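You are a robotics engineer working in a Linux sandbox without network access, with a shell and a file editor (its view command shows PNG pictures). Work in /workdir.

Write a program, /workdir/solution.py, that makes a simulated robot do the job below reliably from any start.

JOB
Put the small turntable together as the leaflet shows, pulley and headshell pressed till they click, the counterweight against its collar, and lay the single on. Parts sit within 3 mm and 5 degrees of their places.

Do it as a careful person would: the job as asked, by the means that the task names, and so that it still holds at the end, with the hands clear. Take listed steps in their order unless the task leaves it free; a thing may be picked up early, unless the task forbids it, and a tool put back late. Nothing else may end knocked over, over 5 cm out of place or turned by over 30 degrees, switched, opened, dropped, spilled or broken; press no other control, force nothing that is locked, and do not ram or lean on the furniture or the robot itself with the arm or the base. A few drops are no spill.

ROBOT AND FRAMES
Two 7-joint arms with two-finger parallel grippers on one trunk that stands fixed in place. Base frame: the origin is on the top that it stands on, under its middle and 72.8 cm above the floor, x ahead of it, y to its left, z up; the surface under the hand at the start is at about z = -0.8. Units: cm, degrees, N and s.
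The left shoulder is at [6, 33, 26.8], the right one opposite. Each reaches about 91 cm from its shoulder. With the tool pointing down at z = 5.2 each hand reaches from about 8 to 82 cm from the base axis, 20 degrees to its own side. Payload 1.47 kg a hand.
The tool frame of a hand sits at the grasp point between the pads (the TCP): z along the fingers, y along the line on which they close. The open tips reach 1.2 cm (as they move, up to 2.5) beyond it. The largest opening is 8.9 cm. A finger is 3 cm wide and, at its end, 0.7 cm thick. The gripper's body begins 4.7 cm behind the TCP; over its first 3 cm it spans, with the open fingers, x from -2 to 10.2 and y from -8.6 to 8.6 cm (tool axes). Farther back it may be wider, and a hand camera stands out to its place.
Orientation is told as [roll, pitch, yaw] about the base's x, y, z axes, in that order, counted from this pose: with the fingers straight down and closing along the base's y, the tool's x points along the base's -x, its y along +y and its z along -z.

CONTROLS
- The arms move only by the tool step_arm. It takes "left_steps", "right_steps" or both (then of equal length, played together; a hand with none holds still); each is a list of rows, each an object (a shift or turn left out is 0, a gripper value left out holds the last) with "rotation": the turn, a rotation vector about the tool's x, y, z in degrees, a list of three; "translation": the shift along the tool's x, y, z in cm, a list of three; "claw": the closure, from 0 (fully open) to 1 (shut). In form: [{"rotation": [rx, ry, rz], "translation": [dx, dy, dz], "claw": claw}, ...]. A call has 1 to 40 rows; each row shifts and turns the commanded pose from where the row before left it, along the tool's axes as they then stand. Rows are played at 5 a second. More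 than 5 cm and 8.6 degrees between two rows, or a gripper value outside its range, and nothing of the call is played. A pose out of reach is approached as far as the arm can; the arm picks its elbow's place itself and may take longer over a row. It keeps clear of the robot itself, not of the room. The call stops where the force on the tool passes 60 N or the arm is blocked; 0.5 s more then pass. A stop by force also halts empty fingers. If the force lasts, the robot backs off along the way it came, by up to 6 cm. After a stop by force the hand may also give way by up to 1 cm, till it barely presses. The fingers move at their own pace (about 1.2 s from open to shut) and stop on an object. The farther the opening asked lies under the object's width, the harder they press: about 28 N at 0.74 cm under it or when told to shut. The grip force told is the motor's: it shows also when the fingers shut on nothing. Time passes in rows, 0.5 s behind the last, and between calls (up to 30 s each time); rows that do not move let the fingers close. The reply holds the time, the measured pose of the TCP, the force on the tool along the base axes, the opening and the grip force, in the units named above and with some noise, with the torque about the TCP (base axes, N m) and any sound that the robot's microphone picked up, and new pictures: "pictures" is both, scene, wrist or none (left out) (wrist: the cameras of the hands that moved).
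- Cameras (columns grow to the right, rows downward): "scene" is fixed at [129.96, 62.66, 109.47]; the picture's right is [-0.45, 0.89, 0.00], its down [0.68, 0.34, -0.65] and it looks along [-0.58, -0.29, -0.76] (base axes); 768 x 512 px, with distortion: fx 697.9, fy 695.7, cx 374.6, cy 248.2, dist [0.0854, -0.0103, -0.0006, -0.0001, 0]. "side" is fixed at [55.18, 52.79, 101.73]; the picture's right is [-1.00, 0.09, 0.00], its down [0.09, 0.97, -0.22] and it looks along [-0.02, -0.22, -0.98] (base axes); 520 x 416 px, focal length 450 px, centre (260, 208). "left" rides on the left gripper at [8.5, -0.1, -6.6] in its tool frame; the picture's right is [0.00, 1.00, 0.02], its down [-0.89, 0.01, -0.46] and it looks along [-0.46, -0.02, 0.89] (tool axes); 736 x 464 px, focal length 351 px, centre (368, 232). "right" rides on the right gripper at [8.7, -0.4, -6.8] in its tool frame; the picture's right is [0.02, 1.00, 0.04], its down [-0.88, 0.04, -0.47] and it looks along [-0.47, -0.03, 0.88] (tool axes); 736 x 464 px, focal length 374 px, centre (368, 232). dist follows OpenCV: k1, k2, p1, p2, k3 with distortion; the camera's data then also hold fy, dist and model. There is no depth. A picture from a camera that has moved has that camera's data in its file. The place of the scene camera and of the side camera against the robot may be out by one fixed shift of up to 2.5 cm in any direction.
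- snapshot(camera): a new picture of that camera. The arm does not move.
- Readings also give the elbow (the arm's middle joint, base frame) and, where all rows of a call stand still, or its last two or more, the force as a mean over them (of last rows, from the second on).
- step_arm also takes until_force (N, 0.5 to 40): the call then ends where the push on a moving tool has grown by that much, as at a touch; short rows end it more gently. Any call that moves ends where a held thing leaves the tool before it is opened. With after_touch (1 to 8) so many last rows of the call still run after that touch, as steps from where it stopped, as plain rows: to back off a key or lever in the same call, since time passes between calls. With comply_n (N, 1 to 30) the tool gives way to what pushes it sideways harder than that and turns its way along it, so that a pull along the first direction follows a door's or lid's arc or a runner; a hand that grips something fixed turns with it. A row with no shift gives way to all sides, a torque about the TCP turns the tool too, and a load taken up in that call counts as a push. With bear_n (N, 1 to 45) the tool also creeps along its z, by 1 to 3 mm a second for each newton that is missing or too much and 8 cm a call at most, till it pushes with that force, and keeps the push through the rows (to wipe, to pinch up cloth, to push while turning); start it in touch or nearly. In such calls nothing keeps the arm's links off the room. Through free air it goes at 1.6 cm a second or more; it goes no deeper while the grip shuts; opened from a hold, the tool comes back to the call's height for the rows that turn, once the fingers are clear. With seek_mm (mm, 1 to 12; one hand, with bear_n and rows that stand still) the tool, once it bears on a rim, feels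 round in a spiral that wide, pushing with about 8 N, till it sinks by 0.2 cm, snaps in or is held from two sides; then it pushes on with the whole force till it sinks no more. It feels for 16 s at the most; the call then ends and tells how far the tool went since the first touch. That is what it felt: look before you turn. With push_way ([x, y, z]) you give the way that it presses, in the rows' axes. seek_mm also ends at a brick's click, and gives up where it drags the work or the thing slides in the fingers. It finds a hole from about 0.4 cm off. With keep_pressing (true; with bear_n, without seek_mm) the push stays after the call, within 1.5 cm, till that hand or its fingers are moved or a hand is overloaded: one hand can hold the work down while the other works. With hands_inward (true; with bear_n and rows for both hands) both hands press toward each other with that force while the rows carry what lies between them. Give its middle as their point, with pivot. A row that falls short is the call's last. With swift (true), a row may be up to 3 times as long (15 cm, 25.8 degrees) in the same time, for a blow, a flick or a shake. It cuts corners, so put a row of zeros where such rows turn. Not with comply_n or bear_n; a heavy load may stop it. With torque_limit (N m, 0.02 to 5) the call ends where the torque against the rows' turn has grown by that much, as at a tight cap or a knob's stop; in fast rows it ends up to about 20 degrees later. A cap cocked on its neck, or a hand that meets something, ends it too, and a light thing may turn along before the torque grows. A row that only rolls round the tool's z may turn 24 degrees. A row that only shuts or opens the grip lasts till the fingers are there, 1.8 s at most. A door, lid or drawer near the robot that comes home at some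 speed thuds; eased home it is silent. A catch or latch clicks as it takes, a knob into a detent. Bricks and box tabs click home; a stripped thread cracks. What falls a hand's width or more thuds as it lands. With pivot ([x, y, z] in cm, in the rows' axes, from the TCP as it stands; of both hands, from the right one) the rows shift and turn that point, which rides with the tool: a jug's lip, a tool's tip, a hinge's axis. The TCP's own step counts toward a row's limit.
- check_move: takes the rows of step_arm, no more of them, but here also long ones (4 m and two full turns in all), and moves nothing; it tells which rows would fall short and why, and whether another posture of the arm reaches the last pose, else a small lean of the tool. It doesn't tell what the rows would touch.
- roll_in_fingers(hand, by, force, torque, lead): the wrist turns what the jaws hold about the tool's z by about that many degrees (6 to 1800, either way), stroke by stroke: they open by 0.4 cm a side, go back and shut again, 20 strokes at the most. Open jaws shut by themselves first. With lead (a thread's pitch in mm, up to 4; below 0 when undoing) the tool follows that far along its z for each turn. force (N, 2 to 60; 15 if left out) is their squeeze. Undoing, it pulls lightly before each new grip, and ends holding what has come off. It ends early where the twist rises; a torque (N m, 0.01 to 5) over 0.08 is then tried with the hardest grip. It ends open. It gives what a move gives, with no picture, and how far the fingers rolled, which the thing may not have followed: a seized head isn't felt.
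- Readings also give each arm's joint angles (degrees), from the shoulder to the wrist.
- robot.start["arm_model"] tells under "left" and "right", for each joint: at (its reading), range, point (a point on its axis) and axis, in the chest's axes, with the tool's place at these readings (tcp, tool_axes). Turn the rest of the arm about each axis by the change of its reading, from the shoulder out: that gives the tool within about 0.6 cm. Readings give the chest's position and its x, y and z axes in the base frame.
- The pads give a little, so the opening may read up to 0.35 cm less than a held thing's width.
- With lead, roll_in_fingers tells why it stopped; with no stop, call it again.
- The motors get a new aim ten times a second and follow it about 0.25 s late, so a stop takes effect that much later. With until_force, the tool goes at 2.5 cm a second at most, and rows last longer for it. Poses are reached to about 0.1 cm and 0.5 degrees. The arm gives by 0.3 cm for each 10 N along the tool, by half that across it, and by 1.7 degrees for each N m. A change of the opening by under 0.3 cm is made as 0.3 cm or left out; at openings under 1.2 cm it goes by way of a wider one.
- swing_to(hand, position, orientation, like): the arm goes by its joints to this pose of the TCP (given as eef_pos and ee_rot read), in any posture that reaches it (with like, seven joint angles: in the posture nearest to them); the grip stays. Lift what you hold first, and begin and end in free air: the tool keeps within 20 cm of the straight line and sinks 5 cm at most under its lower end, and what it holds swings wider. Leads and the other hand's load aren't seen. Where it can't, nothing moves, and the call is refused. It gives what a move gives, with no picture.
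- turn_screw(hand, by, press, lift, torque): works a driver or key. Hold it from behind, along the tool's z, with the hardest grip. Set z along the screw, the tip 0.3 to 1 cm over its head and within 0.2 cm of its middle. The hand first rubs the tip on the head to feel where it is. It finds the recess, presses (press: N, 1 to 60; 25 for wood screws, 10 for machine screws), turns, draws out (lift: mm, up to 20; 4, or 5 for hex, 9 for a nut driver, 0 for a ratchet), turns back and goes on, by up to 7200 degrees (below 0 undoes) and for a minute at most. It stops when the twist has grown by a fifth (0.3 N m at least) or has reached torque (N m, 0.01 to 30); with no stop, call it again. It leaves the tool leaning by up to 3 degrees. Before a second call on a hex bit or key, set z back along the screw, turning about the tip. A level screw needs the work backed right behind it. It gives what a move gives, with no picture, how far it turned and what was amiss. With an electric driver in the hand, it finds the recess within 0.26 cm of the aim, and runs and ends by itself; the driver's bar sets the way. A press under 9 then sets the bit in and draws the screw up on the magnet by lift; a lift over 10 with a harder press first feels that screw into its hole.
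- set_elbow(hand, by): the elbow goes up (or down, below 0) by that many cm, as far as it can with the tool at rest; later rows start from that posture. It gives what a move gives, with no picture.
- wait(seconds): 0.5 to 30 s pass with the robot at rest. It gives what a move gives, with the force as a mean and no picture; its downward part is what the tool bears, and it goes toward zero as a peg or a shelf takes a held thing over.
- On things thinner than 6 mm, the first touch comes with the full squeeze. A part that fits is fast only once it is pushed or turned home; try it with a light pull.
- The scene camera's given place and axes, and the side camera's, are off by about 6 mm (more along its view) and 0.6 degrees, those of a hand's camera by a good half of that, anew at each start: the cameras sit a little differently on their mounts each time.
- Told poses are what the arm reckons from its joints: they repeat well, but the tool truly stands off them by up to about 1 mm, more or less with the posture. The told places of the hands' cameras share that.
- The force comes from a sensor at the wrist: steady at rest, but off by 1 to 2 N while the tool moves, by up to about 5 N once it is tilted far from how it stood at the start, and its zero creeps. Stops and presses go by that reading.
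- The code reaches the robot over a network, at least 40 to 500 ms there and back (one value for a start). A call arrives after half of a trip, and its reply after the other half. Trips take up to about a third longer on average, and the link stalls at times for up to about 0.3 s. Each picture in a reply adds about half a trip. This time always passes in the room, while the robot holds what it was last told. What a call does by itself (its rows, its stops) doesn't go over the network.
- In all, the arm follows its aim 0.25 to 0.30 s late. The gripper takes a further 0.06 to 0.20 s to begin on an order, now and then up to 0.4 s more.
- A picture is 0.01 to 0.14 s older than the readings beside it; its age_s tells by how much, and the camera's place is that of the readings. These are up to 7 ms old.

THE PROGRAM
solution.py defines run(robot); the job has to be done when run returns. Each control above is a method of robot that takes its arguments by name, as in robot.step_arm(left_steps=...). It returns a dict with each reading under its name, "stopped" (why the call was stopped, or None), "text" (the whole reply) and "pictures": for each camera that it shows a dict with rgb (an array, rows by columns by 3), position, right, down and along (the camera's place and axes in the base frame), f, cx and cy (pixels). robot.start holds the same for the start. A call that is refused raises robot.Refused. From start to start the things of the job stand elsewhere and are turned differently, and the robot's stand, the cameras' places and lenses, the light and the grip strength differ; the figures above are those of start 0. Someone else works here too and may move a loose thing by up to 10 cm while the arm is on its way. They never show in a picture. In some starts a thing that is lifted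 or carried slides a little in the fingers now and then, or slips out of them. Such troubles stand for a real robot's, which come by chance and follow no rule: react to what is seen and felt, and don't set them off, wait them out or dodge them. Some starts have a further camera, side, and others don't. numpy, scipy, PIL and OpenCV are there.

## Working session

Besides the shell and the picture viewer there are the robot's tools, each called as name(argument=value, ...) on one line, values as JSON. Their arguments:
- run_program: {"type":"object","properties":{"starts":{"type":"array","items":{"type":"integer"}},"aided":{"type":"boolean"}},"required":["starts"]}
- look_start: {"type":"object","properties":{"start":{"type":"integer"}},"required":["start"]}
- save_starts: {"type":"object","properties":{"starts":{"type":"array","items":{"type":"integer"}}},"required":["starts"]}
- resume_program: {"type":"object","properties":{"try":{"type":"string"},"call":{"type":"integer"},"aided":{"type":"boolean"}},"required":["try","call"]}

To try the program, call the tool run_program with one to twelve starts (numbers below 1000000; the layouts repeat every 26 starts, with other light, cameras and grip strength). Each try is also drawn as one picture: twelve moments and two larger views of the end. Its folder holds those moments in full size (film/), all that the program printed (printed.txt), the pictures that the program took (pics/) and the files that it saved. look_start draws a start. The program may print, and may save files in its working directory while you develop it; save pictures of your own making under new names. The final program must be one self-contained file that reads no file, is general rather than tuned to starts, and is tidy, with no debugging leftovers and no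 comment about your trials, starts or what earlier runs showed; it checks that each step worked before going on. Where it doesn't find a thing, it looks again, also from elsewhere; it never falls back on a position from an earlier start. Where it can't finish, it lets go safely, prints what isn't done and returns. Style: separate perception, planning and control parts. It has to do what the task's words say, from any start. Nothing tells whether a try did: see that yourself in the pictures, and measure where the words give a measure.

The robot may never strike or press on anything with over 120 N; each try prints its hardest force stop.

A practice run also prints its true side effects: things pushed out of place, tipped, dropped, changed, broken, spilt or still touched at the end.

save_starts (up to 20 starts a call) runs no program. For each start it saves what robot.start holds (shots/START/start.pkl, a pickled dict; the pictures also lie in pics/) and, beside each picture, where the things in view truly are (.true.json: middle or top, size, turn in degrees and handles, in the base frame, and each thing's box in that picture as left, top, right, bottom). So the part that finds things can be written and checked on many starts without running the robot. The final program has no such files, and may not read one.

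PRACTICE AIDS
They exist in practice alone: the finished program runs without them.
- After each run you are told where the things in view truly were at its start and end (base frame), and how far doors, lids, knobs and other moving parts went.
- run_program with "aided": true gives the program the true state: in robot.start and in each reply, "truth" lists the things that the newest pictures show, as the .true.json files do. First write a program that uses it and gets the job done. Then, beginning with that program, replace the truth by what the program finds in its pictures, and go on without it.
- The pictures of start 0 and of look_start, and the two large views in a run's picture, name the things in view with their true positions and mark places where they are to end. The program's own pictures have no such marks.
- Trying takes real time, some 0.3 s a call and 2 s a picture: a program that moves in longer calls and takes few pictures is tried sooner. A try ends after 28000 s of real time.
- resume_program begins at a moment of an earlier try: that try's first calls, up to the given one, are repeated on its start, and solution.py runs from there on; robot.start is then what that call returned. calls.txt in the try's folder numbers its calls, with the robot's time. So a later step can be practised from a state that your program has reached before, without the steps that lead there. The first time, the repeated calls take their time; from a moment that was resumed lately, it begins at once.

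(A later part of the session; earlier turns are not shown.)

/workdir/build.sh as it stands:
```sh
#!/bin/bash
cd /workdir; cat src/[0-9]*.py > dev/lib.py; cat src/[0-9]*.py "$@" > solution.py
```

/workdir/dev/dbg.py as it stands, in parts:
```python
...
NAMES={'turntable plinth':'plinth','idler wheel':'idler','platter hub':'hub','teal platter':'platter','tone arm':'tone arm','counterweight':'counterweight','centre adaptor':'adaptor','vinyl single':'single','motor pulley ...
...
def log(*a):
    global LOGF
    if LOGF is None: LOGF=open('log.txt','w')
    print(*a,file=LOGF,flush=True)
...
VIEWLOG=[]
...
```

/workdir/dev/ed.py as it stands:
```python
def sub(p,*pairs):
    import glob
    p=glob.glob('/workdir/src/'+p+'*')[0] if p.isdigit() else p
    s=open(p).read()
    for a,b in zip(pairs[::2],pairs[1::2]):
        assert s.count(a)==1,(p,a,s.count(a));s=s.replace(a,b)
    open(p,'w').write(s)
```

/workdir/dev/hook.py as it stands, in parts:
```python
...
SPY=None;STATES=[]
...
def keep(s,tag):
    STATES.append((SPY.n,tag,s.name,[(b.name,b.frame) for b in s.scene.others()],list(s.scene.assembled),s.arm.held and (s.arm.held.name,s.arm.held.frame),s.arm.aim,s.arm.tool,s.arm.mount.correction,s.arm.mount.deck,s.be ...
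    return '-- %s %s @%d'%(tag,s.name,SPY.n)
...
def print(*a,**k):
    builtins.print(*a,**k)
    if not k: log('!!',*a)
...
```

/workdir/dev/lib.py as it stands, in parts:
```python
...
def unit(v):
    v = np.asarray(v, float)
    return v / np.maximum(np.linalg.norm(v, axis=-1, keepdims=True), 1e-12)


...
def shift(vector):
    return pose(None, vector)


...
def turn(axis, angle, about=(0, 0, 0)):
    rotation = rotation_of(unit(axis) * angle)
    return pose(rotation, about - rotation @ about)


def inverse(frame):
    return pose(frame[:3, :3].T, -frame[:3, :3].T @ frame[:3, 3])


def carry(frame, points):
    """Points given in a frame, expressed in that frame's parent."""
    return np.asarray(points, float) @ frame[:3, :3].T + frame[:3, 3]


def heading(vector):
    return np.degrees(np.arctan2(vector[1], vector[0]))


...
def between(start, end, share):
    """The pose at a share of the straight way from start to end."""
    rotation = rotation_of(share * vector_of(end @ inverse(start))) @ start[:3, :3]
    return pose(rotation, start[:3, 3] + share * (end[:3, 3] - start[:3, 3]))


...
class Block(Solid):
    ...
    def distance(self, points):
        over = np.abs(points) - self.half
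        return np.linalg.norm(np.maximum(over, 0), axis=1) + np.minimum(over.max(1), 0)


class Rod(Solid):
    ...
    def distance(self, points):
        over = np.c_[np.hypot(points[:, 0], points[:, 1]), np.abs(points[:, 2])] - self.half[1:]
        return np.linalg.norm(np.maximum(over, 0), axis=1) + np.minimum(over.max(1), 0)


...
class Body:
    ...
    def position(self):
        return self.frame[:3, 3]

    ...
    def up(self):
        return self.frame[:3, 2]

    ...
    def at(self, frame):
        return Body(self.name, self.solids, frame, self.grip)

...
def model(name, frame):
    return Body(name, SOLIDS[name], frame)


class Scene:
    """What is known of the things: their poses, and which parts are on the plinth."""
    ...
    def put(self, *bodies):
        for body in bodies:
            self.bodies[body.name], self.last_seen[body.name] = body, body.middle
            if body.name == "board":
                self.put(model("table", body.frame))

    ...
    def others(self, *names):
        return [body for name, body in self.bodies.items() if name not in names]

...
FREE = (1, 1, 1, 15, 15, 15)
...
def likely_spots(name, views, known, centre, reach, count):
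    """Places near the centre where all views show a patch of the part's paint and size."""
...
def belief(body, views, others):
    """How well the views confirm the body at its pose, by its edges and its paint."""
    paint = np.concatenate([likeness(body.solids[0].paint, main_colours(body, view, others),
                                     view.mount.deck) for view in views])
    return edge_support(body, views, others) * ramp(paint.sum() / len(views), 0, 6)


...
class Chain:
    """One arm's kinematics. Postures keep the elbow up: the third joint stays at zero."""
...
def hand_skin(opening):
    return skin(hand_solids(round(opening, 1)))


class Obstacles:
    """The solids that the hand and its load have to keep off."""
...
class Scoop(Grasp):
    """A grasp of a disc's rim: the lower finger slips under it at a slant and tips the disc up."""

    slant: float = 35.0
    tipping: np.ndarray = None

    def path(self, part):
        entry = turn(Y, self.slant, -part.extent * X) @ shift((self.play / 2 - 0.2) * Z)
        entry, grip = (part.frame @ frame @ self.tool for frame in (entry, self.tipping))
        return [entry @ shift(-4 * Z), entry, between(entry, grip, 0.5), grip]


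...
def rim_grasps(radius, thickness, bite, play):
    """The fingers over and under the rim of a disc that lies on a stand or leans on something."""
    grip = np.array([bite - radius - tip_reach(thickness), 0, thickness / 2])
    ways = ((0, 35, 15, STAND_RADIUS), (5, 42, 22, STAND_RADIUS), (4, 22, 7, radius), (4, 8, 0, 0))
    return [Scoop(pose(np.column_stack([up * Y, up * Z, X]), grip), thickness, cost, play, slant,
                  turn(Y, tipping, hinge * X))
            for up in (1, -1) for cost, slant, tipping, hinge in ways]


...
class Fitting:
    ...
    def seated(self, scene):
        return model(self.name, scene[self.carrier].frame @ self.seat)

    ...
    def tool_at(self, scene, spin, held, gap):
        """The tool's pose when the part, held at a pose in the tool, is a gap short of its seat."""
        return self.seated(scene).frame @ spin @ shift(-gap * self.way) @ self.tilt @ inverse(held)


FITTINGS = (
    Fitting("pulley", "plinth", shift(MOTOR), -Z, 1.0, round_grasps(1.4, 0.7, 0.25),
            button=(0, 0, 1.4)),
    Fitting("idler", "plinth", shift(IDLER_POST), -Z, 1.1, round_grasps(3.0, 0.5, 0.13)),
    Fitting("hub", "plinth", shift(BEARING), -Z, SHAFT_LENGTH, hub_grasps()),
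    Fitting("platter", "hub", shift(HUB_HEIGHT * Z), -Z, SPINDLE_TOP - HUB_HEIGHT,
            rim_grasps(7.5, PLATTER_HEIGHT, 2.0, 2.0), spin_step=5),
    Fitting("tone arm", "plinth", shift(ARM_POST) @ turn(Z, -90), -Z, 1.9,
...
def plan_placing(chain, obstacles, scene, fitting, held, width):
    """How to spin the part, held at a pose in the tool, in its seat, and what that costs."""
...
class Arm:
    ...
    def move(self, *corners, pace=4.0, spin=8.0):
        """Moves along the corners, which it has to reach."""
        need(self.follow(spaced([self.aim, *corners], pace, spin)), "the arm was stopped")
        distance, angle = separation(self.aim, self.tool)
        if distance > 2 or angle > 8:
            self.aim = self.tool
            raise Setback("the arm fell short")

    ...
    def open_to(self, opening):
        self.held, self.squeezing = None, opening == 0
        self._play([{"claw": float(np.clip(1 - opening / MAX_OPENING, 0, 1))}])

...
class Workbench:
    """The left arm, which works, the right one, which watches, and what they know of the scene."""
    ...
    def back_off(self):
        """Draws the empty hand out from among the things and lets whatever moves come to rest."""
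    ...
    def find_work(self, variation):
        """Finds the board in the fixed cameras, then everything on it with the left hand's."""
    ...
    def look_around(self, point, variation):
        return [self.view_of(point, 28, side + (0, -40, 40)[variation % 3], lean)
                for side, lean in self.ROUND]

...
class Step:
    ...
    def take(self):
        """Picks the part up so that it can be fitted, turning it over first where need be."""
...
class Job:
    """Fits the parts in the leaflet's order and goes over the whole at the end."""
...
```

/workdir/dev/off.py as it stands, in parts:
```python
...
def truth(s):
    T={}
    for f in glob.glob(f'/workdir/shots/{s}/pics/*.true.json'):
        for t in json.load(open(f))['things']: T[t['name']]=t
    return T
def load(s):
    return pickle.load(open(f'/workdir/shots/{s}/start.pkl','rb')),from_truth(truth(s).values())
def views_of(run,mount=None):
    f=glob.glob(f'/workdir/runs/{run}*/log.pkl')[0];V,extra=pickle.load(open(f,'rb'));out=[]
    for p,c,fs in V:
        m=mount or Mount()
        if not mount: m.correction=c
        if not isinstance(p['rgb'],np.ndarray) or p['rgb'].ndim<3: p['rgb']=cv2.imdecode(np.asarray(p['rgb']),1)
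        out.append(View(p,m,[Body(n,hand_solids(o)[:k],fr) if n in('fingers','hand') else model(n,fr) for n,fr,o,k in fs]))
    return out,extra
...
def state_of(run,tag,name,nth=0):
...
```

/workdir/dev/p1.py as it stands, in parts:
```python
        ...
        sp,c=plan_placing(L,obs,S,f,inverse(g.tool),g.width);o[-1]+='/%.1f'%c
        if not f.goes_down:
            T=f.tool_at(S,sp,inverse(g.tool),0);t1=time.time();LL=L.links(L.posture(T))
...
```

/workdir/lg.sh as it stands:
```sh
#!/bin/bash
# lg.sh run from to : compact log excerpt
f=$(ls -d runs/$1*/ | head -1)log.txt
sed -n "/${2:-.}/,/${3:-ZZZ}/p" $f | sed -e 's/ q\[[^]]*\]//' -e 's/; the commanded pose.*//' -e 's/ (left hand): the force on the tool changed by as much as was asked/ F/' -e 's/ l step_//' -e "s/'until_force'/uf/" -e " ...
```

```bash
cd /workdir && W=150 ./lg.sh 020_start27 "take platter" "attempt 0 tone" | grep -v "^-- measure\|^best_fit" | sed -e 's/ r\[[^]]*\]//' | cut -c1-140 | head -90;  W=150 ./lg.sh 020_start27 "DROPPING tone" | grep "~\|find_sm\|!!"; grep -A40 "DROPPING tone" runs/020_start27/log.txt | grep snap
```

```text
-- take platter @190
plan_picking: grasp 4 side 138 cost 0.7 
  #191 346.1 1  p[57.35,13.7,11.67] F[0.6,0.7,0.4] w3.95 
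  #192 351.1 21  p[40.63,20.27,11.41] F[-0.5,0.3,-0.6] w3.95 
track_part: platter [30.08 14.37  3.  ] tilt 0.0 yaw -132.0 ERR [-0.02 -0.03  0.  ] (tilt 0 yaw 53.0) 
  #194 352.8 1  p[40.61,20.27,11.42] F[-0.8,0.3,-0.6] w2.96 
  #195 354.5 5  p[37.06,22.09,6.04] F[-0.7,-0.2,0.1] w2.96 
track_part: platter [30.08 14.37  2.98] tilt 0.0 yaw -132.0 ERR [-0.02 -0.03 -0.02] (tilt 0 yaw 53.0) 
  #197 355.9 1  p[37.06,22.12,6.05] F[-0.5,-0.3,-0.1] w2.96 
  ~ platter [30.1, 14.4, 3.0] -> [30.0, 14.3, 3.4] 52.0 9
  #198 361.2 23 {uf: 7} p[35.13,19.92,5.72] F[-0.2,0.0,-1.3] w2.96 
  ~ platter [30.0, 14.3, 3.4] -> [29.9, 14.1, 3.7] 52.0 15
  #199 362.7 1  p[35.12,19.91,5.7] F[-0.4,-0.3,-0.7] w1.01 
  #200 364.0 3  p[35.12,19.91,5.7] F[-0.6,-0.5,-0.9] w1.01 
  ~ platter [29.9, 14.1, 3.7] -> [30.0, 14.3, 5.2] 54.0 35
  #201 366.1 7  p[35.08,19.92,9.71] F[-0.5,-0.2,-2.8] w1.27 
-- offer platter @201
  ~ platter [30.0, 14.3, 5.2] -> [58.2, 13.3, 11.7] 115.0 15
  #203 370.4 13  p[55.21,21.48,13.49] F[-0.1,0.0,-1.6] w1.2 
wide_fit: 0.80 platter [58.03 13.19 11.96] tilt 14.5 yaw -70.6 ERR [-0.17 -0.11  0.26] (tilt 15 yaw 115.0) 
measure_load: platter [58.03 13.19 11.96] tilt 14.5 yaw -70.6 ERR [-0.17 -0.11  0.26] (tilt 15 yaw 115.0) | held [0.13 1.51 8.76] [-0.03 -0.
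  ~ platter [58.2, 13.3, 11.7] -> [58.1, 14.0, 10.6] 115.0 2
  #205 372.6 4  p[55.06,22.31,10.14] F[0.2,-0.3,-1.7] w1.2 
wide_fit: 0.83 platter [57.94 13.87 10.85] tilt 0.2 yaw -70.1 ERR [-0.16 -0.13  0.25] (tilt 2 yaw 115.0) 
measure_load: platter [57.94 13.87 10.85] tilt 0.2 yaw -70.1 ERR [-0.16 -0.13  0.25] (tilt 2 yaw 115.0) | held [0.17 1.54 8.81] [-0.03 -0.97
  ~ platter [58.1, 14.0, 10.6] -> [58.2, 14.0, 10.2] 115.0 2
  #207 374.4 2  p[55.12,22.32,9.63] F[-0.2,-0.1,-0.3] w1.2 
  #208 375.3 1  p[54.97,22.37,9.56] F[0.0,0.1,0.6] w1.16 
  #209 376.2 1  p[55.09,22.42,9.58] F[-0.3,0.0,0.2] w1.16 
  #210 377.1 1  p[55.08,22.43,9.57] F[-0.1,0.1,0.4] w1.16 
  #211 378.0 1  p[54.92,22.47,9.56] F[0.3,-0.3,0.7] w1.16 
-- push_home platter @211
  #212 379.4 3  p[54.93,22.48,9.56] F[0.0,-0.1,0.5] w1.16 
to_go: 2.40 
  #213 382.5 28 {uf: 4} p[54.94,22.44,8.64] F[1.2,-0.2,-3.1] w1.08 stopped in row 12 F
wide_fit: 0.86 platter [57.87 14.02 10.37] tilt 8.1 yaw -70.0 ERR [-0.13 -0.08  0.17] (tilt 8 yaw 115.0) 
  ~ platter [58.0, 14.1, 10.2] -> [58.1, 14.1, 11.8] 115.0 9
  #215 385.0 6  p[55.06,22.43,10.15] F[0.0,0.4,-1.8] w1.08 
wide_fit: 0.79 platter [57.98 14.07 11.97] tilt 8.6 yaw -70.0 ERR [-0.12 -0.03  0.27] (tilt 9 yaw 115.0) 
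measure_load: platter [57.98 14.07 11.97] tilt 8.6 yaw -70.0 ERR [-0.12 -0.03  0.27] (tilt 9 yaw 115.0) | held [0.09 0.56 9.02] [-0.03 -0.99
  ~ platter [58.1, 14.1, 11.7] -> [58.1, 14.1, 10.2] 115.0 2
  #217 386.9 3  p[54.97,22.55,9.88] F[-0.1,0.5,-1.9] w1.08 
  #218 387.8 1  p[55.06,22.45,9.87] F[-0.1,0.2,-1.4] w1.08 
  #219 388.7 1  p[54.9,22.49,9.88] F[0.3,0.5,-0.5] w1.08 
  #220 389.6 1  p[54.91,22.47,9.8] F[0.4,0.0,1.5] w1.08 
  #221 390.5 1  p[54.95,22.49,9.79] F[-0.1,0.3,1.8] w1.04 
  ~ platter [58.0, 14.0, 10.2] -> [58.1, 13.7, 10.3] 114.0 8
  #222 392.6 7  p[55.13,22.23,9.09] F[-0.9,1.2,5.0] w1.01 
  ~ platter [58.1, 13.7, 10.3] -> [58.1, 13.9, 9.9] 114.0 7
  #223 395.7 40 {uf: 4} p[55.16,22.45,8.82] F[-1.9,0.3,-2.3] w1.01 stopped in row 12 F
  #224 396.6 1  p[55.16,22.45,8.84] F[-2.7,-0.2,-2.2] w1.01 
  #225 397.5 1  p[55.09,22.51,8.92] F[-0.9,-1.2,-2.4] w1.01 
to_go: 1.51 
  ~ platter [58.1, 14.0, 9.9] -> [58.0, 14.0, 9.5] 114.0 7
  #226 399.7 19 {uf: 4} p[55.05,22.51,8.53] F[-1.2,0.2,-1.2] w1.01 stopped in row 8 F
wide_fit: 0.82 platter [57.88 13.9   9.79] tilt 6.3 yaw -70.5 ERR [-0.12 -0.1   0.29] (tilt 7 yaw 114.0) 
  ~ platter [58.0, 14.0, 9.5] -> [58.0, 14.0, 11.3] 115.0 7
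  #228 402.3 7  p[54.99,22.53,10.3] F[0.1,0.6,-2.1] w1.01 
wide_fit: 0.81 platter [57.88 13.97 11.59] tilt 6.5 yaw -70.1 ERR [-0.12 -0.03  0.29] (tilt 7 yaw 115.0) 
measure_load: platter [57.88 13.97 11.59] tilt 6.5 yaw -70.1 ERR [-0.12 -0.03  0.29] (tilt 7 yaw 115.0) | held [ 0.15 -0.27  9.12] [-0.03 -1
  ~ platter [58.0, 14.0, 11.3] -> [58.0, 14.1, 10.1] 114.0 2
  #230 404.1 3  p[54.94,22.57,10.04] F[-0.5,-0.1,-1.4] w1.01 
  #231 405.0 1  p[54.99,22.57,10.05] F[-2.0,-1.3,-0.1] w1.01 
  #232 405.9 1  p[54.99,22.6,10.06] F[-1.7,-1.9,0.2] w1.01 
  ~ platter [58.1, 14.1, 10.1] -> [58.1, 13.9, 9.3] 114.0 2
  #233 408.0 7  p[55.03,22.44,9.15] F[-3.8,0.8,0.0] w1.01 
  #234 409.4 40 {uf: 4} p[55.16,22.49,9.08] F[-2.7,0.3,-0.4] w1.01 stopped in row 4 F
  #235 410.3 1  p[55.06,22.47,9.08] F[-3.1,0.9,-1.5] w1.01 
  #236 411.2 1  p[55.01,22.48,9.1] F[-0.8,-0.5,-2.4] w1.01 
to_go: 1.47 
  #237 413.0 19 {uf: 4} p[55.01,22.49,9.03] F[-1.4,-0.3,-1.4] w1.01 stopped in row 6 F
wide_fit: 0.79 platter [57.88 13.79  9.51] tilt 1.7 yaw -70.1 ERR [-0.22 -0.11  0.31] (tilt 2 yaw 114.0) 
  ~ platter [58.1, 13.9, 9.2] -> [58.1, 14.1, 10.7] 114.0 2
  #239 415.3 6  p[55.05,22.66,10.53] F[0.2,0.6,-2.3] w1.01 
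wide_fit: 0.81 platter [57.97 14.   10.97] tilt 1.5 yaw -69.9 ERR [-0.13 -0.1   0.27] (tilt 2 yaw 114.0) 
measure_load: platter [57.97 14.   10.97] tilt 1.5 yaw -69.9 ERR [-0.13 -0.1   0.27] (tilt 2 yaw 114.0) | held [ 0.19 -0.46  9.13] [-0.03 -1
  ~ platter [58.1, 14.1, 10.7] -> [58.1, 14.1, 10.2] 114.0 2
  #241 416.9 1  p[55.06,22.64,10.21] F[-0.1,0.3,0.7] w1.01 
  ~ platter [58.1, 14.1, 10.2] -> [58.3, 13.9, 10.2] 114.0 5
  #242 419.0 7  p[55.24,22.43,9.61] F[-1.4,3.4,7.5] w1.04 
  ~ platter [58.3, 13.9, 10.2] -> [58.0, 14.5, 10.2] 114.0 6
  #243 427.7 40 {uf: 4} p[54.89,23.01,9.52] F[-0.6,0.1,6.1] w1.04 
  #244 428.8 2  p[54.89,23.01,9.53] F[-0.2,0.4,-0.6] w1.04 
  #245 429.7 1  p[54.89,23.01,9.52] F[-0.2,0.5,0.3] w1.04 
to_go: 1.84 
  #246 431.7 22 {uf: 4} p[54.9,23.04,9.45] F[0.1,0.3,1.2] w1.04 stopped in row 7 F
wide_fit: 0.78 platter [57.76 14.39 10.52] tilt 6.3 yaw -69.7 ERR [-0.24 -0.11  0.32] (tilt 6 yaw 114.0) 
  ~ platter [58.0, 14.5, 10.2] -> [58.1, 14.1, 10.8] 114.0 3
  #248 434.1 6  p[55.0,22.66,10.49] F[0.2,0.2,-2.1] w1.04 
wide_fit: 0.81 platter [57.93 13.99 11.06] tilt 3.0 yaw -69.8 ERR [-0.17 -0.11  0.26] (tilt 3 yaw 114.0) 
!! DROPPING tone arm [ 0.47 -0.03  2.25]
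  ~ tone arm [18.1, 19.3, 8.4] -> [17.9, 19.6, 5.3] 176.0 99
!! tone arm: dropped on purpose
find_small_part: tone arm None (47s)
find_small_part: tone arm None (41s)
!! tone arm: it is not to be seen
find_small_part: tone arm None (25s)
find_small_part: tone arm None (50s)
!! tone arm: it is not to be seen
find_small_part: tone arm None (39s)
find_small_part: tone arm tone arm [36.74 -0.66 -0.1 ] tilt 14.2 yaw 179.7 ERR [ 18.84 -20.26  -5.4 ] (tilt 99 yaw 176.0) (56s)
!! tone arm: there is no way to grasp it
find_small_part: tone arm None (40s)
find_small_part: tone arm None (51s)
!! tone arm: it is not to be seen
!! Not fitted: tone arm, counterweight, headshell, adaptor, single.
  #357 snap right v92
  #362 snap left v93
  #366 snap left v94
  #370 snap left v95
  #372 snap left v96
  #374 snap left v97
  #377 snap left v98
  #379 snap left v99
  #381 snap left v100
  #384 snap left v101
  #386 snap left v102
  #388 snap left v103
```

```bash
cd /workdir && cat dev/viz.py | head -20; cat > /tmp/v.py <<'E'
exec(open('/workdir/dev/off.py').read())
V,ST=views_of(sys.argv[1])
ims=[cv2.resize(np.ascontiguousarray(V[int(i)].rgb if hasattr(V[0],'rgb') else V[int(i)].smooth).astype(np.uint8),(552,348)) for i in sys.argv[2:]]
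while len(ims)%2: ims.append(ims[0]*0)
cv2.imwrite('/tmp/v.png',np.vstack([np.hstack(ims[i:i+2]) for i in range(0,len(ims),2)])[...,::-1])
E
python3 /tmp/v.py 020_start27 93 94 95 92; W=150 ./lg.sh 020_start27 "platter: it did not go on" "attempt 0 tone" | grep  "~\|!!\|^--\|find_\|sits" | cut -c1-120 | head -40
```

```text
from lib import *
from rect import tile,rect
import pickle
np.set_printoptions(precision=3,suppress=True,linewidth=200)
def overlay(view,bodies,others=(),centre=None,half=None,out=360,gamma=.8,label=None):
    E=[visible_edges(b,view.eye,[*[o for o in bodies if o is not b],*others,*view.fingers]) for b in bodies]
    P=np.concatenate([e[0] for e in E]);W=np.concatenate([e[2] for e in E]);uv=view.project(P)
    if centre is None:
        s=1.;o=np.zeros(2);size=tuple(int(v) for v in view.size)
    else:
        c=view.project(np.array(centre,float));h=half*view.scale(np.array(centre));s=out/2/h;o=c-h;size=(out,out)
    im=cv2.warpAffine(np.ascontiguousarray(view.rgb[...,::-1]),np.array([[s,0,-s*o[0]],[0,s,-s*o[1]]]),size,flags=cv2.INTER_CUBIC)
    im=(255*(im/255.)**gamma).astype(np.uint8)
    for p,w in zip((uv-o)*s,W):
        if abs(p).max()<5000: cv2.circle(im,(int(p[0]*8),int(p[1]*8)),7,(0,255,0) if w>.5 else (255,128,0),-1,cv2.LINE_AA,3)
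    if label: cv2.putText(im,str(label),(3,14),0,.45,(0,255,255),1)
    return im
def fit_dims(make,x0,items,names=None,reaches=(4,3,2,1.5,1.5),sig=.15):
    """items: list of [frame, views, freedom, others]; joint fit of dimensions and poses"""
    x=np.array(x0,float);n=len(x);sp=np.r_[np.ones(n)*sig,np.concatenate([it[2] for it in items])];tot=np.zeros(len(sp))
!! platter: it did not go on
sits: False  
-- offer platter @254
  ~ platter [58.0, 14.1, 10.3] -> [58.0, 14.1, 12.8] 119.0 2
-- measure platter @257 held [ 0.18 -0.88  9.13]
  ~ platter [58.0, 14.0, 12.8] -> [58.0, 14.1, 10.2] 119.0 2
-- measure platter @259 held [ 0.23 -0.76  9.08]
-- push_home platter @260
  ~ platter [58.1, 14.1, 10.2] -> [57.9, 14.2, 9.8] 118.0 16
  ~ platter [57.9, 14.2, 9.8] -> [58.1, 13.9, 11.2] 118.0 7
-- measure platter @265 held [ 0.21 -0.78  9.15]
  ~ platter [58.2, 13.9, 11.2] -> [58.2, 14.1, 10.2] 118.0 2
  ~ platter [58.2, 13.9, 10.2] -> [58.0, 14.0, 9.5] 117.0 6
  ~ platter [58.0, 14.0, 9.4] -> [58.0, 13.8, 10.9] 117.0 4
-- measure platter @277 held [ 0.25 -1.67  9.23]
  ~ platter [58.0, 13.9, 10.9] -> [58.2, 14.1, 10.2] 117.0 2
  ~ platter [58.2, 13.9, 10.2] -> [57.8, 14.5, 10.2] 116.0 7
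  ~ platter [57.9, 14.5, 10.2] -> [58.0, 14.0, 11.3] 116.0 7
-- measure platter @288 held [ 0.47 -2.11  9.24]
  ~ platter [58.0, 14.0, 11.3] -> [58.1, 14.2, 10.2] 116.0 2
  ~ platter [58.1, 14.1, 10.2] -> [57.9, 13.8, 8.1] 118.0 0
!! platter: it slipped out of the fingers
find_plinth: None 
!! platter: the plinth is not where it was
find_plinth: None 
!! platter: the plinth is not where it was
find_plinth: None 
find_disc: platter None 
find_disc: platter platter [57.88 13.86  8.06] tilt 0.0 yaw -0.0 ERR [-0.02  0.06 -0.04] (tilt 0 yaw 118.0) 
sits: True [0.14 0.11] 
sits: True [0.14 0.11] 
```

View /tmp/v.png

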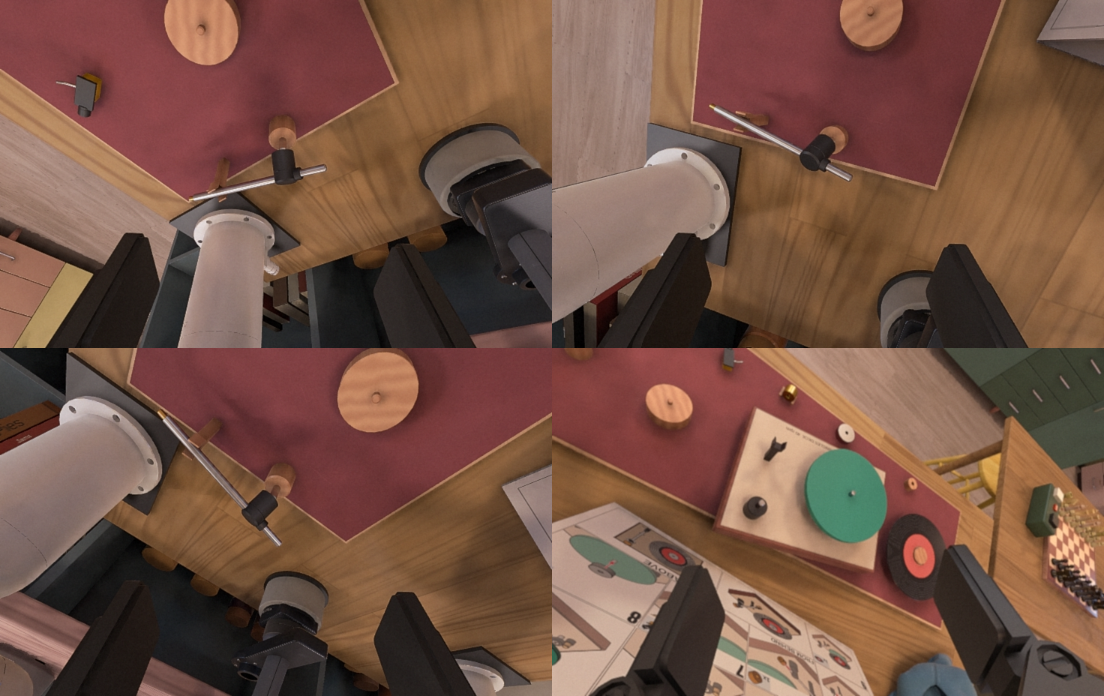

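```bash
cd /workdir && cat > /tmp/t5.py <<'E'
exec(open('/workdir/dev/off.py').read())
a=state_of('020_start27','take','tone arm');vs=a.V[93:96]
for v in vs: v.mount.deck=a.deck
t=time.time()
for f in (best_fit,wide_fit):
    b,s=f(a.S['tone arm'],vs,FREE,a.S.others());print(carry(b.frame,(4,0,1.5)),b.up,s,belief(b,vs,a.S.others()),time.time()-t)
print(likely_spots('tone arm',vs,a.S.others('tone arm'),a.S['tone arm'].position*(1,1,0),16,10))
E
python3 /tmp/t5.py; cat src/30_search.py | sed -n 1,64p
```

```text
[18.37 19.22  4.29] [-0.22  0.    0.97] 0.248504082891319 0.248504082891319 0.2751307487487793
[17.27 19.61  4.9 ] [-0.48  0.21  0.85] 0.4970489282628328 0.4970489282628328 6.743098020553589
[array([16.92, 15.86,  4.3 ]), array([14.52, 17.66,  0.8 ]), array([13.32, 27.26,  0.8 ]), array([22.92,  2.66,  0.8 ]), array([ 2.52, 26.06,  0.8 ]), array([14.52,  9.26,  0.8 ]), array([25.92,  2.66,  0.8 ]), array([10.92, 26.06,  0.8 ]), array([ 7.32, 24.86,  0.8 ]), array([6.12, 0.86, 0.8 ])]
# ======================================================================================
# Perception: finding things
# ======================================================================================

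COLOURS = {"red": (128, 68, 59), "cream": (217, 199, 165), "teal": (74, 143, 129),
           "orange": (212, 102, 66), "black": (56, 48, 43), "wood": (200, 156, 106),
           "brass": (170, 115, 40), "steel": (160, 140, 120), "hole": (40, 32, 25)}


def hues(rgb):
    """Red against green, green against blue, and brightness, on a log scale."""
    return (np.log(rgb + 15) @ [[1, 0, 0.2], [-1, 0.5, 0.2], [0, -0.5, 0.1]]).astype(np.float32)


def level_grid(centre, half, spacing):
    steps = np.arange(-round(half / spacing), round(half / spacing) + 1) * spacing
    return centre + steps[None, :, None] * X + steps[:, None, None] * Y


def top_view(views, grid):
    """The colours that the views show at the points of a grid."""
    total, count = np.full(grid.shape, 1.2), np.full((*grid.shape[:2], 1), 0.01)
    for view in views:
        pixels = view.project(grid)
        seen = view.shows(pixels)[..., None]
        total, count = total + seen * sample(view.smooth, pixels), count + seen
    return total / count


def match_from_above(body, height, views, centre, reach, spacing, yaws):
    """The level pose at which a large body's colours, at a height, fit the views best."""
    top = body.solids[0]
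    grid = level_grid(ORIGIN, top.reach + 2, spacing)
    _, paints = cast(1000 * Z, unit(grid.reshape(-1, 3) - 1000 * Z), [body.at(pose())])
    ground = COLOURS["wood" if top.paint == "red" else "red"]
    pattern = hues(np.array([COLOURS.get(p, ground) for p in paints]).reshape(grid.shape))
    margin = np.ones((2 * round(1.5 / spacing) + 1,) * 2)
    mask = cv2.dilate((paints != "").reshape(grid.shape[:2]).astype(np.uint8), margin)
    field_grid = level_grid(centre + height * Z, reach + top.reach, spacing)
    seen, middle, best = hues(top_view(views, field_grid)), len(grid) // 2, (None, -1.0)
    for yaw in yaws:
        spin = cv2.getRotationMatrix2D((middle, middle), -float(yaw), 1)
        turned, turned_mask = (cv2.warpAffine(image, spin, mask.shape, flags=cv2.INTER_NEAREST)
                               for image in (pattern, mask))
        scores = cv2.matchTemplate(seen, turned, cv2.TM_CCOEFF_NORMED, mask=turned_mask)
        scores = np.where(np.abs(scores) <= 1, scores, 0)
        row, column = np.unravel_index(scores.argmax(), scores.shape)
        if scores[row, column] > best[1]:
            x, y, _ = field_grid[row + middle, column + middle]
            best = body.at(shift((x, y, centre[2])) @ turn(Z, yaw)), scores[row, column]
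    return best


def find_board(views, centre, reach):
    """The board, told by its colour and by the discs and the deck that it carries."""
    deck = Body("deck", (Block((-9, -10, 0), (7, 2, 0.5), "cream"),))
    laden = joined([model("board", pose()), model("platter", shift(PLATTER_STAND)),
                    model("single", shift(SINGLE_STAND)), deck])
    found, _ = match_from_above(laden, 3, views, centre, reach, 1.5, range(0, 360, 8))
    yaws = heading(found.frame[:3, 0]) + np.arange(-7, 8)
    found, score = match_from_above(laden, 3, views, found.position, 8, 0.6, yaws)
    return model("board", found.frame), score
```

```bash
cd /workdir && python3 - <<'E'
exec(open('dev/ed.py').read())
sub('45','''    tipping: np.ndarray = None
''','''    tipping: np.ndarray = None
    advance: float = 0.0
''','''        entry, grip = (part.frame @ frame @ self.tool for frame in (entry, self.tipping))
        return [entry @ shift(-4 * Z), entry, between(entry, grip, 0.5), grip]
''','''        entry, tipped = (part.frame @ frame @ self.tool @ shift(-self.advance * Z)
                         for frame in (entry, self.tipping))
        return [entry @ shift(-4 * Z), entry, between(entry, tipped, 0.2),
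                *(tool @ shift(self.advance * Z) for tool in (between(entry, tipped, 0.5), tipped))]
''','''    """A grasp of a disc's rim: the lower finger slips under it at a slant and tips the disc up."""
''','''    """A grasp of a disc's rim.

    The lower finger slips under the rim at a slant, tips the disc up and advances under it.
    """
''','turn(Y, tipping, hinge * X))','turn(Y, tipping, hinge * X), bite - 2)','PLATTER_HEIGHT, 2.0, 2.0)','PLATTER_HEIGHT, 3.1, 2.0)')
E
cat > dev/e10.py <<'E'
def run(robot):
    job=Job(Workbench(robot));b=job.bench;b.find_work(0);a=b.arm
    for n in ('platter','tone arm','single','headshell'):
        s=[s for s in job.steps if s.name==n][0]
        for f in FITTINGS:
            if f.name in('hub','adaptor','tone arm') and n in('platter','single','headshell') and (f.name!='tone arm' or n=='headshell'): b.scene.put(f.seated(b.scene))
        try:
            part=b.scene[n];s.take()
            rng=np.random.default_rng(int(abs(part.position[0])*1000))
            d=unit((s.scene['plinth'].position-part.position)*(1,1,0))*rng.uniform(0,5);d+=Z*rng.uniform(0,4)
            a.move(shift(d)@a.aim);w=a.opening;a.held=None;log('!! DROPPING',n,d)
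            a.open_to(w+(1.2 if s.fitting.is_disc else .6))
            a.move(a.aim@shift(-4.5*Z));b.back_off()
            b.look_around(part.middle*(1,1,0)+d*(1,1,0)+3*Z,0);keep(s,'dropped');log('!! VIEWS',n,len(VIEWLOG)-3,[v for k,v in SPY.truth.items() if NAMES.get(k)==n])
            b.scene.put(part.at(shift(d*(1,1,0))@part.frame))
        except Setback as e: log('!!',n,e)
E
./build.sh dev/dbg.py dev/e10.py dev/hook.py; export OMP_NUM_THREADS=1 OPENBLAS_NUM_THREADS=1; sed -i 's/if not f.goes_down:/if not f.goes_down and len(sys.argv)>2:/' dev/p1.py; (python3 dev/p1.py 0 >/tmp/a & python3 dev/p1.py 1 > /tmp/b; wait); sort -n /tmp/a /tmp/b | sed 's/pul.*| pla/pla/; s/| ton.*| sin/| sin/'
```

```text
0 32s pla NONE/inf | sin g0 3.5/3.6
1 34s pla NONE/inf | sin g0 0.2/3.6
2 28s pla NONE/inf | sin g0 0.0/3.6
3 25s pla NONE/inf | sin g0 0.0/3.6
4 32s pla NONE/inf | sin g0 0.1/3.6
5 28s pla NONE/inf | sin g0 0.0/3.6
6 29s pla NONE/inf | sin g0 0.0/3.6
7 26s pla NONE/inf | sin g0 0.0/3.6
8 29s pla NONE/inf | sin g0 0.2/3.6
9 25s pla NONE/inf | sin g0 0.0/3.6
10 32s pla NONE/inf | sin g0 0.5/3.6
11 32s pla NONE/inf | sin g0 0.4/3.6
12 30s pla NONE/inf | sin g0 0.0/3.6
```

run_program(starts=[27], aided=true)

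```text
start 27: the program ran to its end; ended at 197 s after 108 calls; force stops 0; side effects: deck arm was dropped, not set down; picture: runs/021_start27/film.png
truly, at the start (base frame, cm): turntable plinth middle [54.4, 13.3, 5.2], turned -170.0 degrees; idler wheel middle [26.5, 29.2, 0.8], turned 129.0 degrees; platter hub middle [78.4, 32.3, 2.9], turned 0.0 degrees; teal platter middle [30.1, 14.4, 3.0], turned 53.0 degrees; tone arm middle [18.1, 19.2, 4.4], turned 180.0 degrees; counterweight middle [43.5, 29.3, 1.5], turned 180.0 degrees; centre adaptor middle [56.2, 29.6, 1.0], turned 62.0 degrees; vinyl single middle [80.1, 14.1, 2.9], turned 169.0 degrees; motor pulley middle [47.6, 31.4, 1.0], turned -2.0 degrees; headshell middle [33.1, 28.2, 1.4], turned 24.0 degrees; leaflet middle [50.4, -13.3, 12.7], turned 171.0 degrees; red work board middle [54.3, 18.0, 2.7], turned 180.0 degrees
truly, at the end (base frame, cm): turntable plinth middle [54.4, 13.3, 5.2], turned -170.0 degrees; idler wheel middle [26.5, 29.2, 0.8], turned 129.0 degrees; platter hub middle [78.4, 32.3, 2.9], turned 0.0 degrees; teal platter middle [30.1, 14.4, 3.0], turned 53.0 degrees; tone arm middle [20.9, 19.2, 1.2], turned -179.0 degrees; counterweight middle [43.5, 29.3, 1.5], turned 180.0 degrees; centre adaptor middle [56.2, 29.6, 1.0], turned 62.0 degrees; vinyl single middle [77.0, 10.6, 2.8], turned 154.0 degrees; motor pulley middle [47.6, 31.4, 1.0], turned -2.0 degrees; headshell middle [32.4, 27.6, 1.4], turned 49.0 degrees; leaflet middle [50.4, -13.3, 12.7], turned 171.0 degrees; red work board middle [54.3, 18.0, 2.7], turned 180.0 degrees
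```

```bash
cd /workdir && cat > /tmp/t6.py <<'E'
exec(open('/workdir/dev/off.py').read())
for s in (0,1,2,5):
    d,B=load(s);S=Scene();S.put(*B.values());L=Chain(d,'left')
    for f in FITTINGS[:3]: S.put(f.seated(S))
    f=FITTINGS[3];obs=Obstacles([*S.others(f.name),model('leaflet',S['board'].frame)]);o=[]
    for bite in (2,2.3,2.5,2.7):
        g=rim_grasps(7.5,1,bite,2)[0];sp,c=plan_placing(L,obs,S,f,inverse(g.tool),1)
        if sp is not None:
            T=f.tool_at(S,sp,inverse(g.tool),0);P=hand_skin(2.);dd=S['plinth'].distance(carry(T,P))
            o.append('%.1f: %.1f dir %.0f gap %.2f at %s'%(bite,c,heading((inverse(S['plinth'].frame)@T)[:3,2]),dd.min(),P[dd.argmin()]))
    print(s,*o,sep=' | ')
E
python3 /tmp/t6.py; grep '!!' runs/021_start27/log.txt | cut -c1-250
```

```text
0 | 2.0: 2.4 dir -90 gap 0.70 at [-1.7 -2.8 -1.4] | 2.3: 2.6 dir -90 gap 0.59 at [-1.5 -4.  -2.9] | 2.5: 3.2 dir -90 gap 0.39 at [-1.5 -4.  -2.9] | 2.7: 4.2 dir -90 gap 0.19 at [-1.5 -4.  -2.9]
1 | 2.0: 3.0 dir 100 gap 0.46 at [-1.5 -4.  -2.9] | 2.3: 4.1 dir 90 gap 0.59 at [-1.07 -4.   -2.9 ] | 2.5: 4.6 dir 90 gap 0.39 at [-1.5 -4.  -2.9] | 2.7: 5.6 dir 90 gap 0.19 at [-1.07 -4.   -2.9 ]
2 | 2.0: 2.4 dir 90 gap 0.70 at [-1.7 -2.8 -1.4] | 2.3: 2.6 dir 90 gap 0.59 at [-0.64 -4.   -2.9 ] | 2.5: 3.2 dir 90 gap 0.39 at [-0.21 -4.   -2.9 ] | 2.7: 4.2 dir 90 gap 0.19 at [-0.64 -4.   -2.9 ]
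5 | 2.0: 2.4 dir 90 gap 0.70 at [-1.7 -2.8 -1.4] | 2.3: 2.6 dir 90 gap 0.59 at [-1.5 -4.  -2.9] | 2.5: 3.2 dir 90 gap 0.39 at [-1.5 -4.  -2.9] | 2.7: 4.1 dir 90 gap 0.19 at [-1.5 -4.  -2.9]
!! platter there is no way to grasp it
!! DROPPING tone arm [ 2.84 -0.16  3.89]
!! VIEWS tone arm 16 [{'name': 'tone arm', 'centre': [20.9, 19.2, 1.2], 'size': [2.2, 3.0, 16.0], 'yaw': -179.0, 'tilt': 101, 'foot_top_z': [-1.9, 4.3]}]
!! DROPPING single [-3.26 -0.1   2.15]
!! VIEWS single 21 [{'name': 'vinyl single', 'centre': [77.0, 10.6, 2.8], 'size': [17.5, 17.5, 0.2], 'yaw': 154.0, 'tilt': 16, 'foot_top_z': [-0.7, 6.2]}]
!! DROPPING headshell [ 0.92 -0.67  2.03]
!! VIEWS headshell 26 [{'name': 'headshell', 'centre': [32.4, 27.6, 1.4], 'size': [3.0, 2.2, 4.2], 'yaw': 49.0, 'tilt': 90, 'foot_top_z': [0.3, 2.5]}]
```

```bash
cd /workdir && for f in runs/01[236]*/log.txt; do echo $(basename $(dirname $f)) $(grep -m1 "^measure_load: platter" $f | sed 's/.*| held//') $(grep -m1 "^measure_load: single" $f | sed 's/.*| held/ single/'); done; python3 - <<'E'
exec(open('dev/ed.py').read())
sub('45','PLATTER_HEIGHT, 3.1, 2.0)','PLATTER_HEIGHT, 2.7, 2.0)')
E
./build.sh dev/dbg.py dev/e10.py dev/hook.py
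```

```text
012_start1 [ 0.07 -0.01 8.13] [-0. -1. 0.01] single [ 0.03 -0.02 9.75] [0.01 1. 0.01]
012_start3 [-0.02 -0.06 8.14] [0. 1. 0.01] single [-0.45 -0.11 10.14] [0. 1. 0.01]
012_start4 [-0.11 -0.01 8.17] [0. 1. 0.]
013_start0 [ 0.01 -0.08 8.05] [0. 1. 0.]
013_start3 [-0. -0.09 8.05] [0. 1. 0.]
013_start4 [-0.17 0.04 8.13] [ 0. 1. -0.01] single [ 0.28 -0.02 9.44] [0. 1. 0.]
013_start5
013_start6 [0.06 0.03 8.18] [-0. -1. 0.02]
013_start7
016_start0 [-0.04 -0.04 8.03] [0. 1. 0.01]
016_start10 [-0.11 0.03 8.15] [ 0. 1. -0.] single [-0.1 0.01 9.91] [ 0.01 1. -0. ]
016_start2 [0.02 0.01 8.06] [-0.01 -1. 0. ]
016_start3 [ 0.02 -0.06 8.59] [0.01 1. 0.01]
016_start5 [-0.04 -0.04 8.34] [-0. 1. 0.01] single [ 0.04 -0.04 9.71] [-0. 1. 0.01]
016_start7 [-0.05 -0. 8.14] [0. 1. 0.] single [0.02 0.07 9.76] [ 0.01 1. -0.01]
016_start8
016_start9 [-0.04 0.01 8.14] [ 0. 1. -0.]
```

run_program(starts=[27,28,31,35], aided=true)

```text
start 27: the program ran to its end; ended at 239 s after 134 calls; force stops 0; side effects: deck arm was dropped, not set down; picture: runs/022_start27/film.png
truly, at the start (base frame, cm): turntable plinth middle [54.4, 13.3, 5.2], turned -170.0 degrees; idler wheel middle [26.5, 29.2, 0.8], turned 129.0 degrees; platter hub middle [78.4, 32.3, 2.9], turned 0.0 degrees; teal platter middle [30.1, 14.4, 3.0], turned 53.0 degrees; tone arm middle [18.1, 19.2, 4.4], turned 180.0 degrees; counterweight middle [43.5, 29.3, 1.5], turned 180.0 degrees; centre adaptor middle [56.2, 29.6, 1.0], turned 62.0 degrees; vinyl single middle [80.1, 14.1, 2.9], turned 169.0 degrees; motor pulley middle [47.6, 31.4, 1.0], turned -2.0 degrees; headshell middle [33.1, 28.2, 1.4], turned 24.0 degrees; leaflet middle [50.4, -13.3, 12.7], turned 171.0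 degrees; red work board middle [54.3, 18.0, 2.7], turned 180.0 degrees
truly, at the end (base frame, cm): turntable plinth middle [54.4, 13.3, 5.2], turned -170.0 degrees; idler wheel middle [26.5, 29.2, 0.8], turned 129.0 degrees; platter hub middle [78.4, 32.3, 2.9], turned 0.0 degrees; teal platter middle [33.6, 11.0, 2.6], turned 67.0 degrees; tone arm middle [21.6, 19.5, 1.2], turned 105.0 degrees; counterweight middle [43.5, 29.3, 1.5], turned 180.0 degrees; centre adaptor middle [56.2, 29.6, 1.0], turned 62.0 degrees; vinyl single middle [75.8, 12.6, 2.7], turned 154.0 degrees; motor pulley middle [47.6, 31.4, 1.0], turned -2.0 degrees; headshell middle [33.3, 27.2, 1.4], turned 45.0 degrees; leaflet middle [50.4, -13.3, 12.7], turned 171.0 degrees; red work board middle [54.3, 18.0, 2.7], turned 180.0 degrees

start 28: the program ran to its end; ended at 223 s after 138 calls; force stops 0; side effects: deck shell is still touched; deck arm was dropped, not set down; picture: runs/022_start28/film.png
truly, at the start (base frame, cm): turntable plinth middle [53.5, 18.2, 5.3], turned -163.0 degrees; idler wheel middle [55.8, 37.2, 0.9], turned 162.0 degrees; platter hub middle [79.5, 38.2, 3.0], turned 153.0 degrees; teal platter middle [29.2, 18.1, 3.1], turned 101.0 degrees; tone arm middle [17.0, 22.3, 4.5], turned -177.0 degrees; counterweight middle [41.7, 33.7, 1.6], turned -177.0 degrees; centre adaptor middle [71.5, 39.6, 0.8], turned 79.0 degrees; vinyl single middle [79.1, 20.5, 3.0], turned 15.0 degrees; motor pulley middle [47.7, 36.2, 1.1], turned -124.0 degrees; headshell middle [31.2, 31.7, 1.5], turned -88.0 degrees; leaflet middle [53.8, -4.3, 12.8], turned -178.0 degrees; red work board middle [53.2, 23.1, 2.8], turned -177.0 degrees
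truly, at the end (base frame, cm): turntable plinth middle [53.5, 18.2, 5.3], turned -163.0 degrees; idler wheel middle [55.8, 37.2, 0.9], turned 162.0 degrees; platter hub middle [79.5, 38.2, 3.0], turned 153.0 degrees; teal platter middle [32.6, 14.4, 2.7], turned 109.0 degrees; tone arm middle [19.9, 22.4, 1.4], turned -175.0 degrees; counterweight middle [41.7, 33.7, 1.6], turned -177.0 degrees; centre adaptor middle [71.5, 39.6, 0.8], turned 79.0 degrees; vinyl single middle [77.6, 22.6, 3.2], turned 16.0 degrees; motor pulley middle [47.7, 36.2, 1.1], turned -124.0 degrees; headshell middle [43.7, 34.0, 20.0], turned 10.0 degrees; leaflet middle [53.8, -4.3, 12.8], turned -178.0 degrees; red work board middle [53.2, 23.1, 2.8], turned -177.0 degrees

start 31: the program ran to its end; ended at 213 s after 125 calls; force stops 0; side effects: none; picture: runs/022_start31/film.png
truly, at the start (base frame, cm): turntable plinth middle [58.5, 12.6, 5.4], turned 172.0 degrees; idler wheel middle [60.6, 29.6, 1.0], turned 97.0 degrees; platter hub middle [83.4, 32.2, 3.1], turned 179.0 degrees; teal platter middle [35.5, 12.8, 3.2], turned 128.0 degrees; tone arm middle [23.3, 17.1, 4.6], turned -178.0 degrees; counterweight middle [48.2, 28.3, 1.7], turned -178.0 degrees; centre adaptor middle [69.2, 29.0, 1.2], turned 153.0 degrees; vinyl single middle [85.5, 14.7, 3.1], turned 2.0 degrees; motor pulley middle [57.4, 28.1, 1.2], turned -134.0 degrees; headshell middle [39.1, 30.3, 1.6], turned 84.0 degrees; leaflet middle [62.4, -15.7, 12.9], turned -172.0 degrees; red work board middle [59.5, 17.5, 2.9], turned -178.0 degrees
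truly, at the end (base frame, cm): turntable plinth middle [58.5, 12.5, 5.4], turned 172.0 degrees; idler wheel middle [60.6, 29.5, 1.0], turned 97.0 degrees; platter hub middle [83.3, 32.2, 3.1], turned 179.0 degrees; teal platter middle [36.0, 1.9, 1.0], turned 126.0 degrees; tone arm middle [30.7, 17.8, 1.4], turned -84.0 degrees; counterweight middle [48.2, 28.2, 1.7], turned -178.0 degrees; centre adaptor middle [69.1, 28.9, 1.2], turned 153.0 degrees; vinyl single middle [80.5, 14.2, 2.8], turned -4.0 degrees; motor pulley middle [57.4, 28.0, 1.2], turned -134.0 degrees; headshell middle [41.4, 28.1, 1.6], turned 82.0 degrees; leaflet middle [62.4, -15.7, 12.9], turned -172.0 degrees; red work board middle [59.5, 17.4, 2.9], turned -178.0 degrees

start 35: the program ran to its end; ended at 224 s after 140 calls; force stops 0; side effects: deck shell is still touched; picture: runs/022_start35/film.png
truly, at the start (base frame, cm): turntable plinth middle [53.8, 11.4, 5.3], turned 176.0 degrees; idler wheel middle [49.0, 33.3, 0.5], turned 0.0 degrees; platter hub middle [84.7, 25.9, 3.0], turned 90.0 degrees; teal platter middle [31.0, 15.2, 3.1], turned -76.0 degrees; tone arm middle [19.4, 20.9, 4.5], turned 176.0 degrees; counterweight middle [45.4, 29.1, 1.6], turned 176.0 degrees; centre adaptor middle [68.3, 32.1, 0.7], turned 50.0 degrees; vinyl single middle [80.9, 11.4, 3.0], turned -179.0 degrees; motor pulley middle [60.7, 33.0, 0.2], turned -160.0 degrees; headshell middle [37.5, 29.9, 1.5], turned -65.0 degrees; leaflet middle [41.6, -12.8, 12.8], turned 176.0 degrees; red work board middle [55.4, 17.2, 2.8], turned 176.0 degrees
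truly, at the end (base frame, cm): turntable plinth middle [53.8, 11.4, 5.3], turned 176.0 degrees; idler wheel middle [49.0, 33.3, 0.5], turned 0.0 degrees; platter hub middle [84.7, 25.9, 3.0], turned 90.0 degrees; teal platter middle [33.1, 14.9, 3.3], turned -70.0 degrees; tone arm middle [25.0, 20.9, 1.5], turned -172.0 degrees; counterweight middle [45.4, 29.1, 1.6], turned 176.0 degrees; centre adaptor middle [68.3, 32.1, 0.7], turned 50.0 degrees; vinyl single middle [78.8, 10.6, 3.2], turned 165.0 degrees; motor pulley middle [60.7, 33.0, 0.2], turned -160.0 degrees; headshell middle [43.2, 34.2, 20.0], turned 11.0 degrees; leaflet middle [41.6, -12.8, 12.8], turned 176.0 degrees; red work board middle [55.4, 17.1, 2.8], turned 176.0 degrees
```

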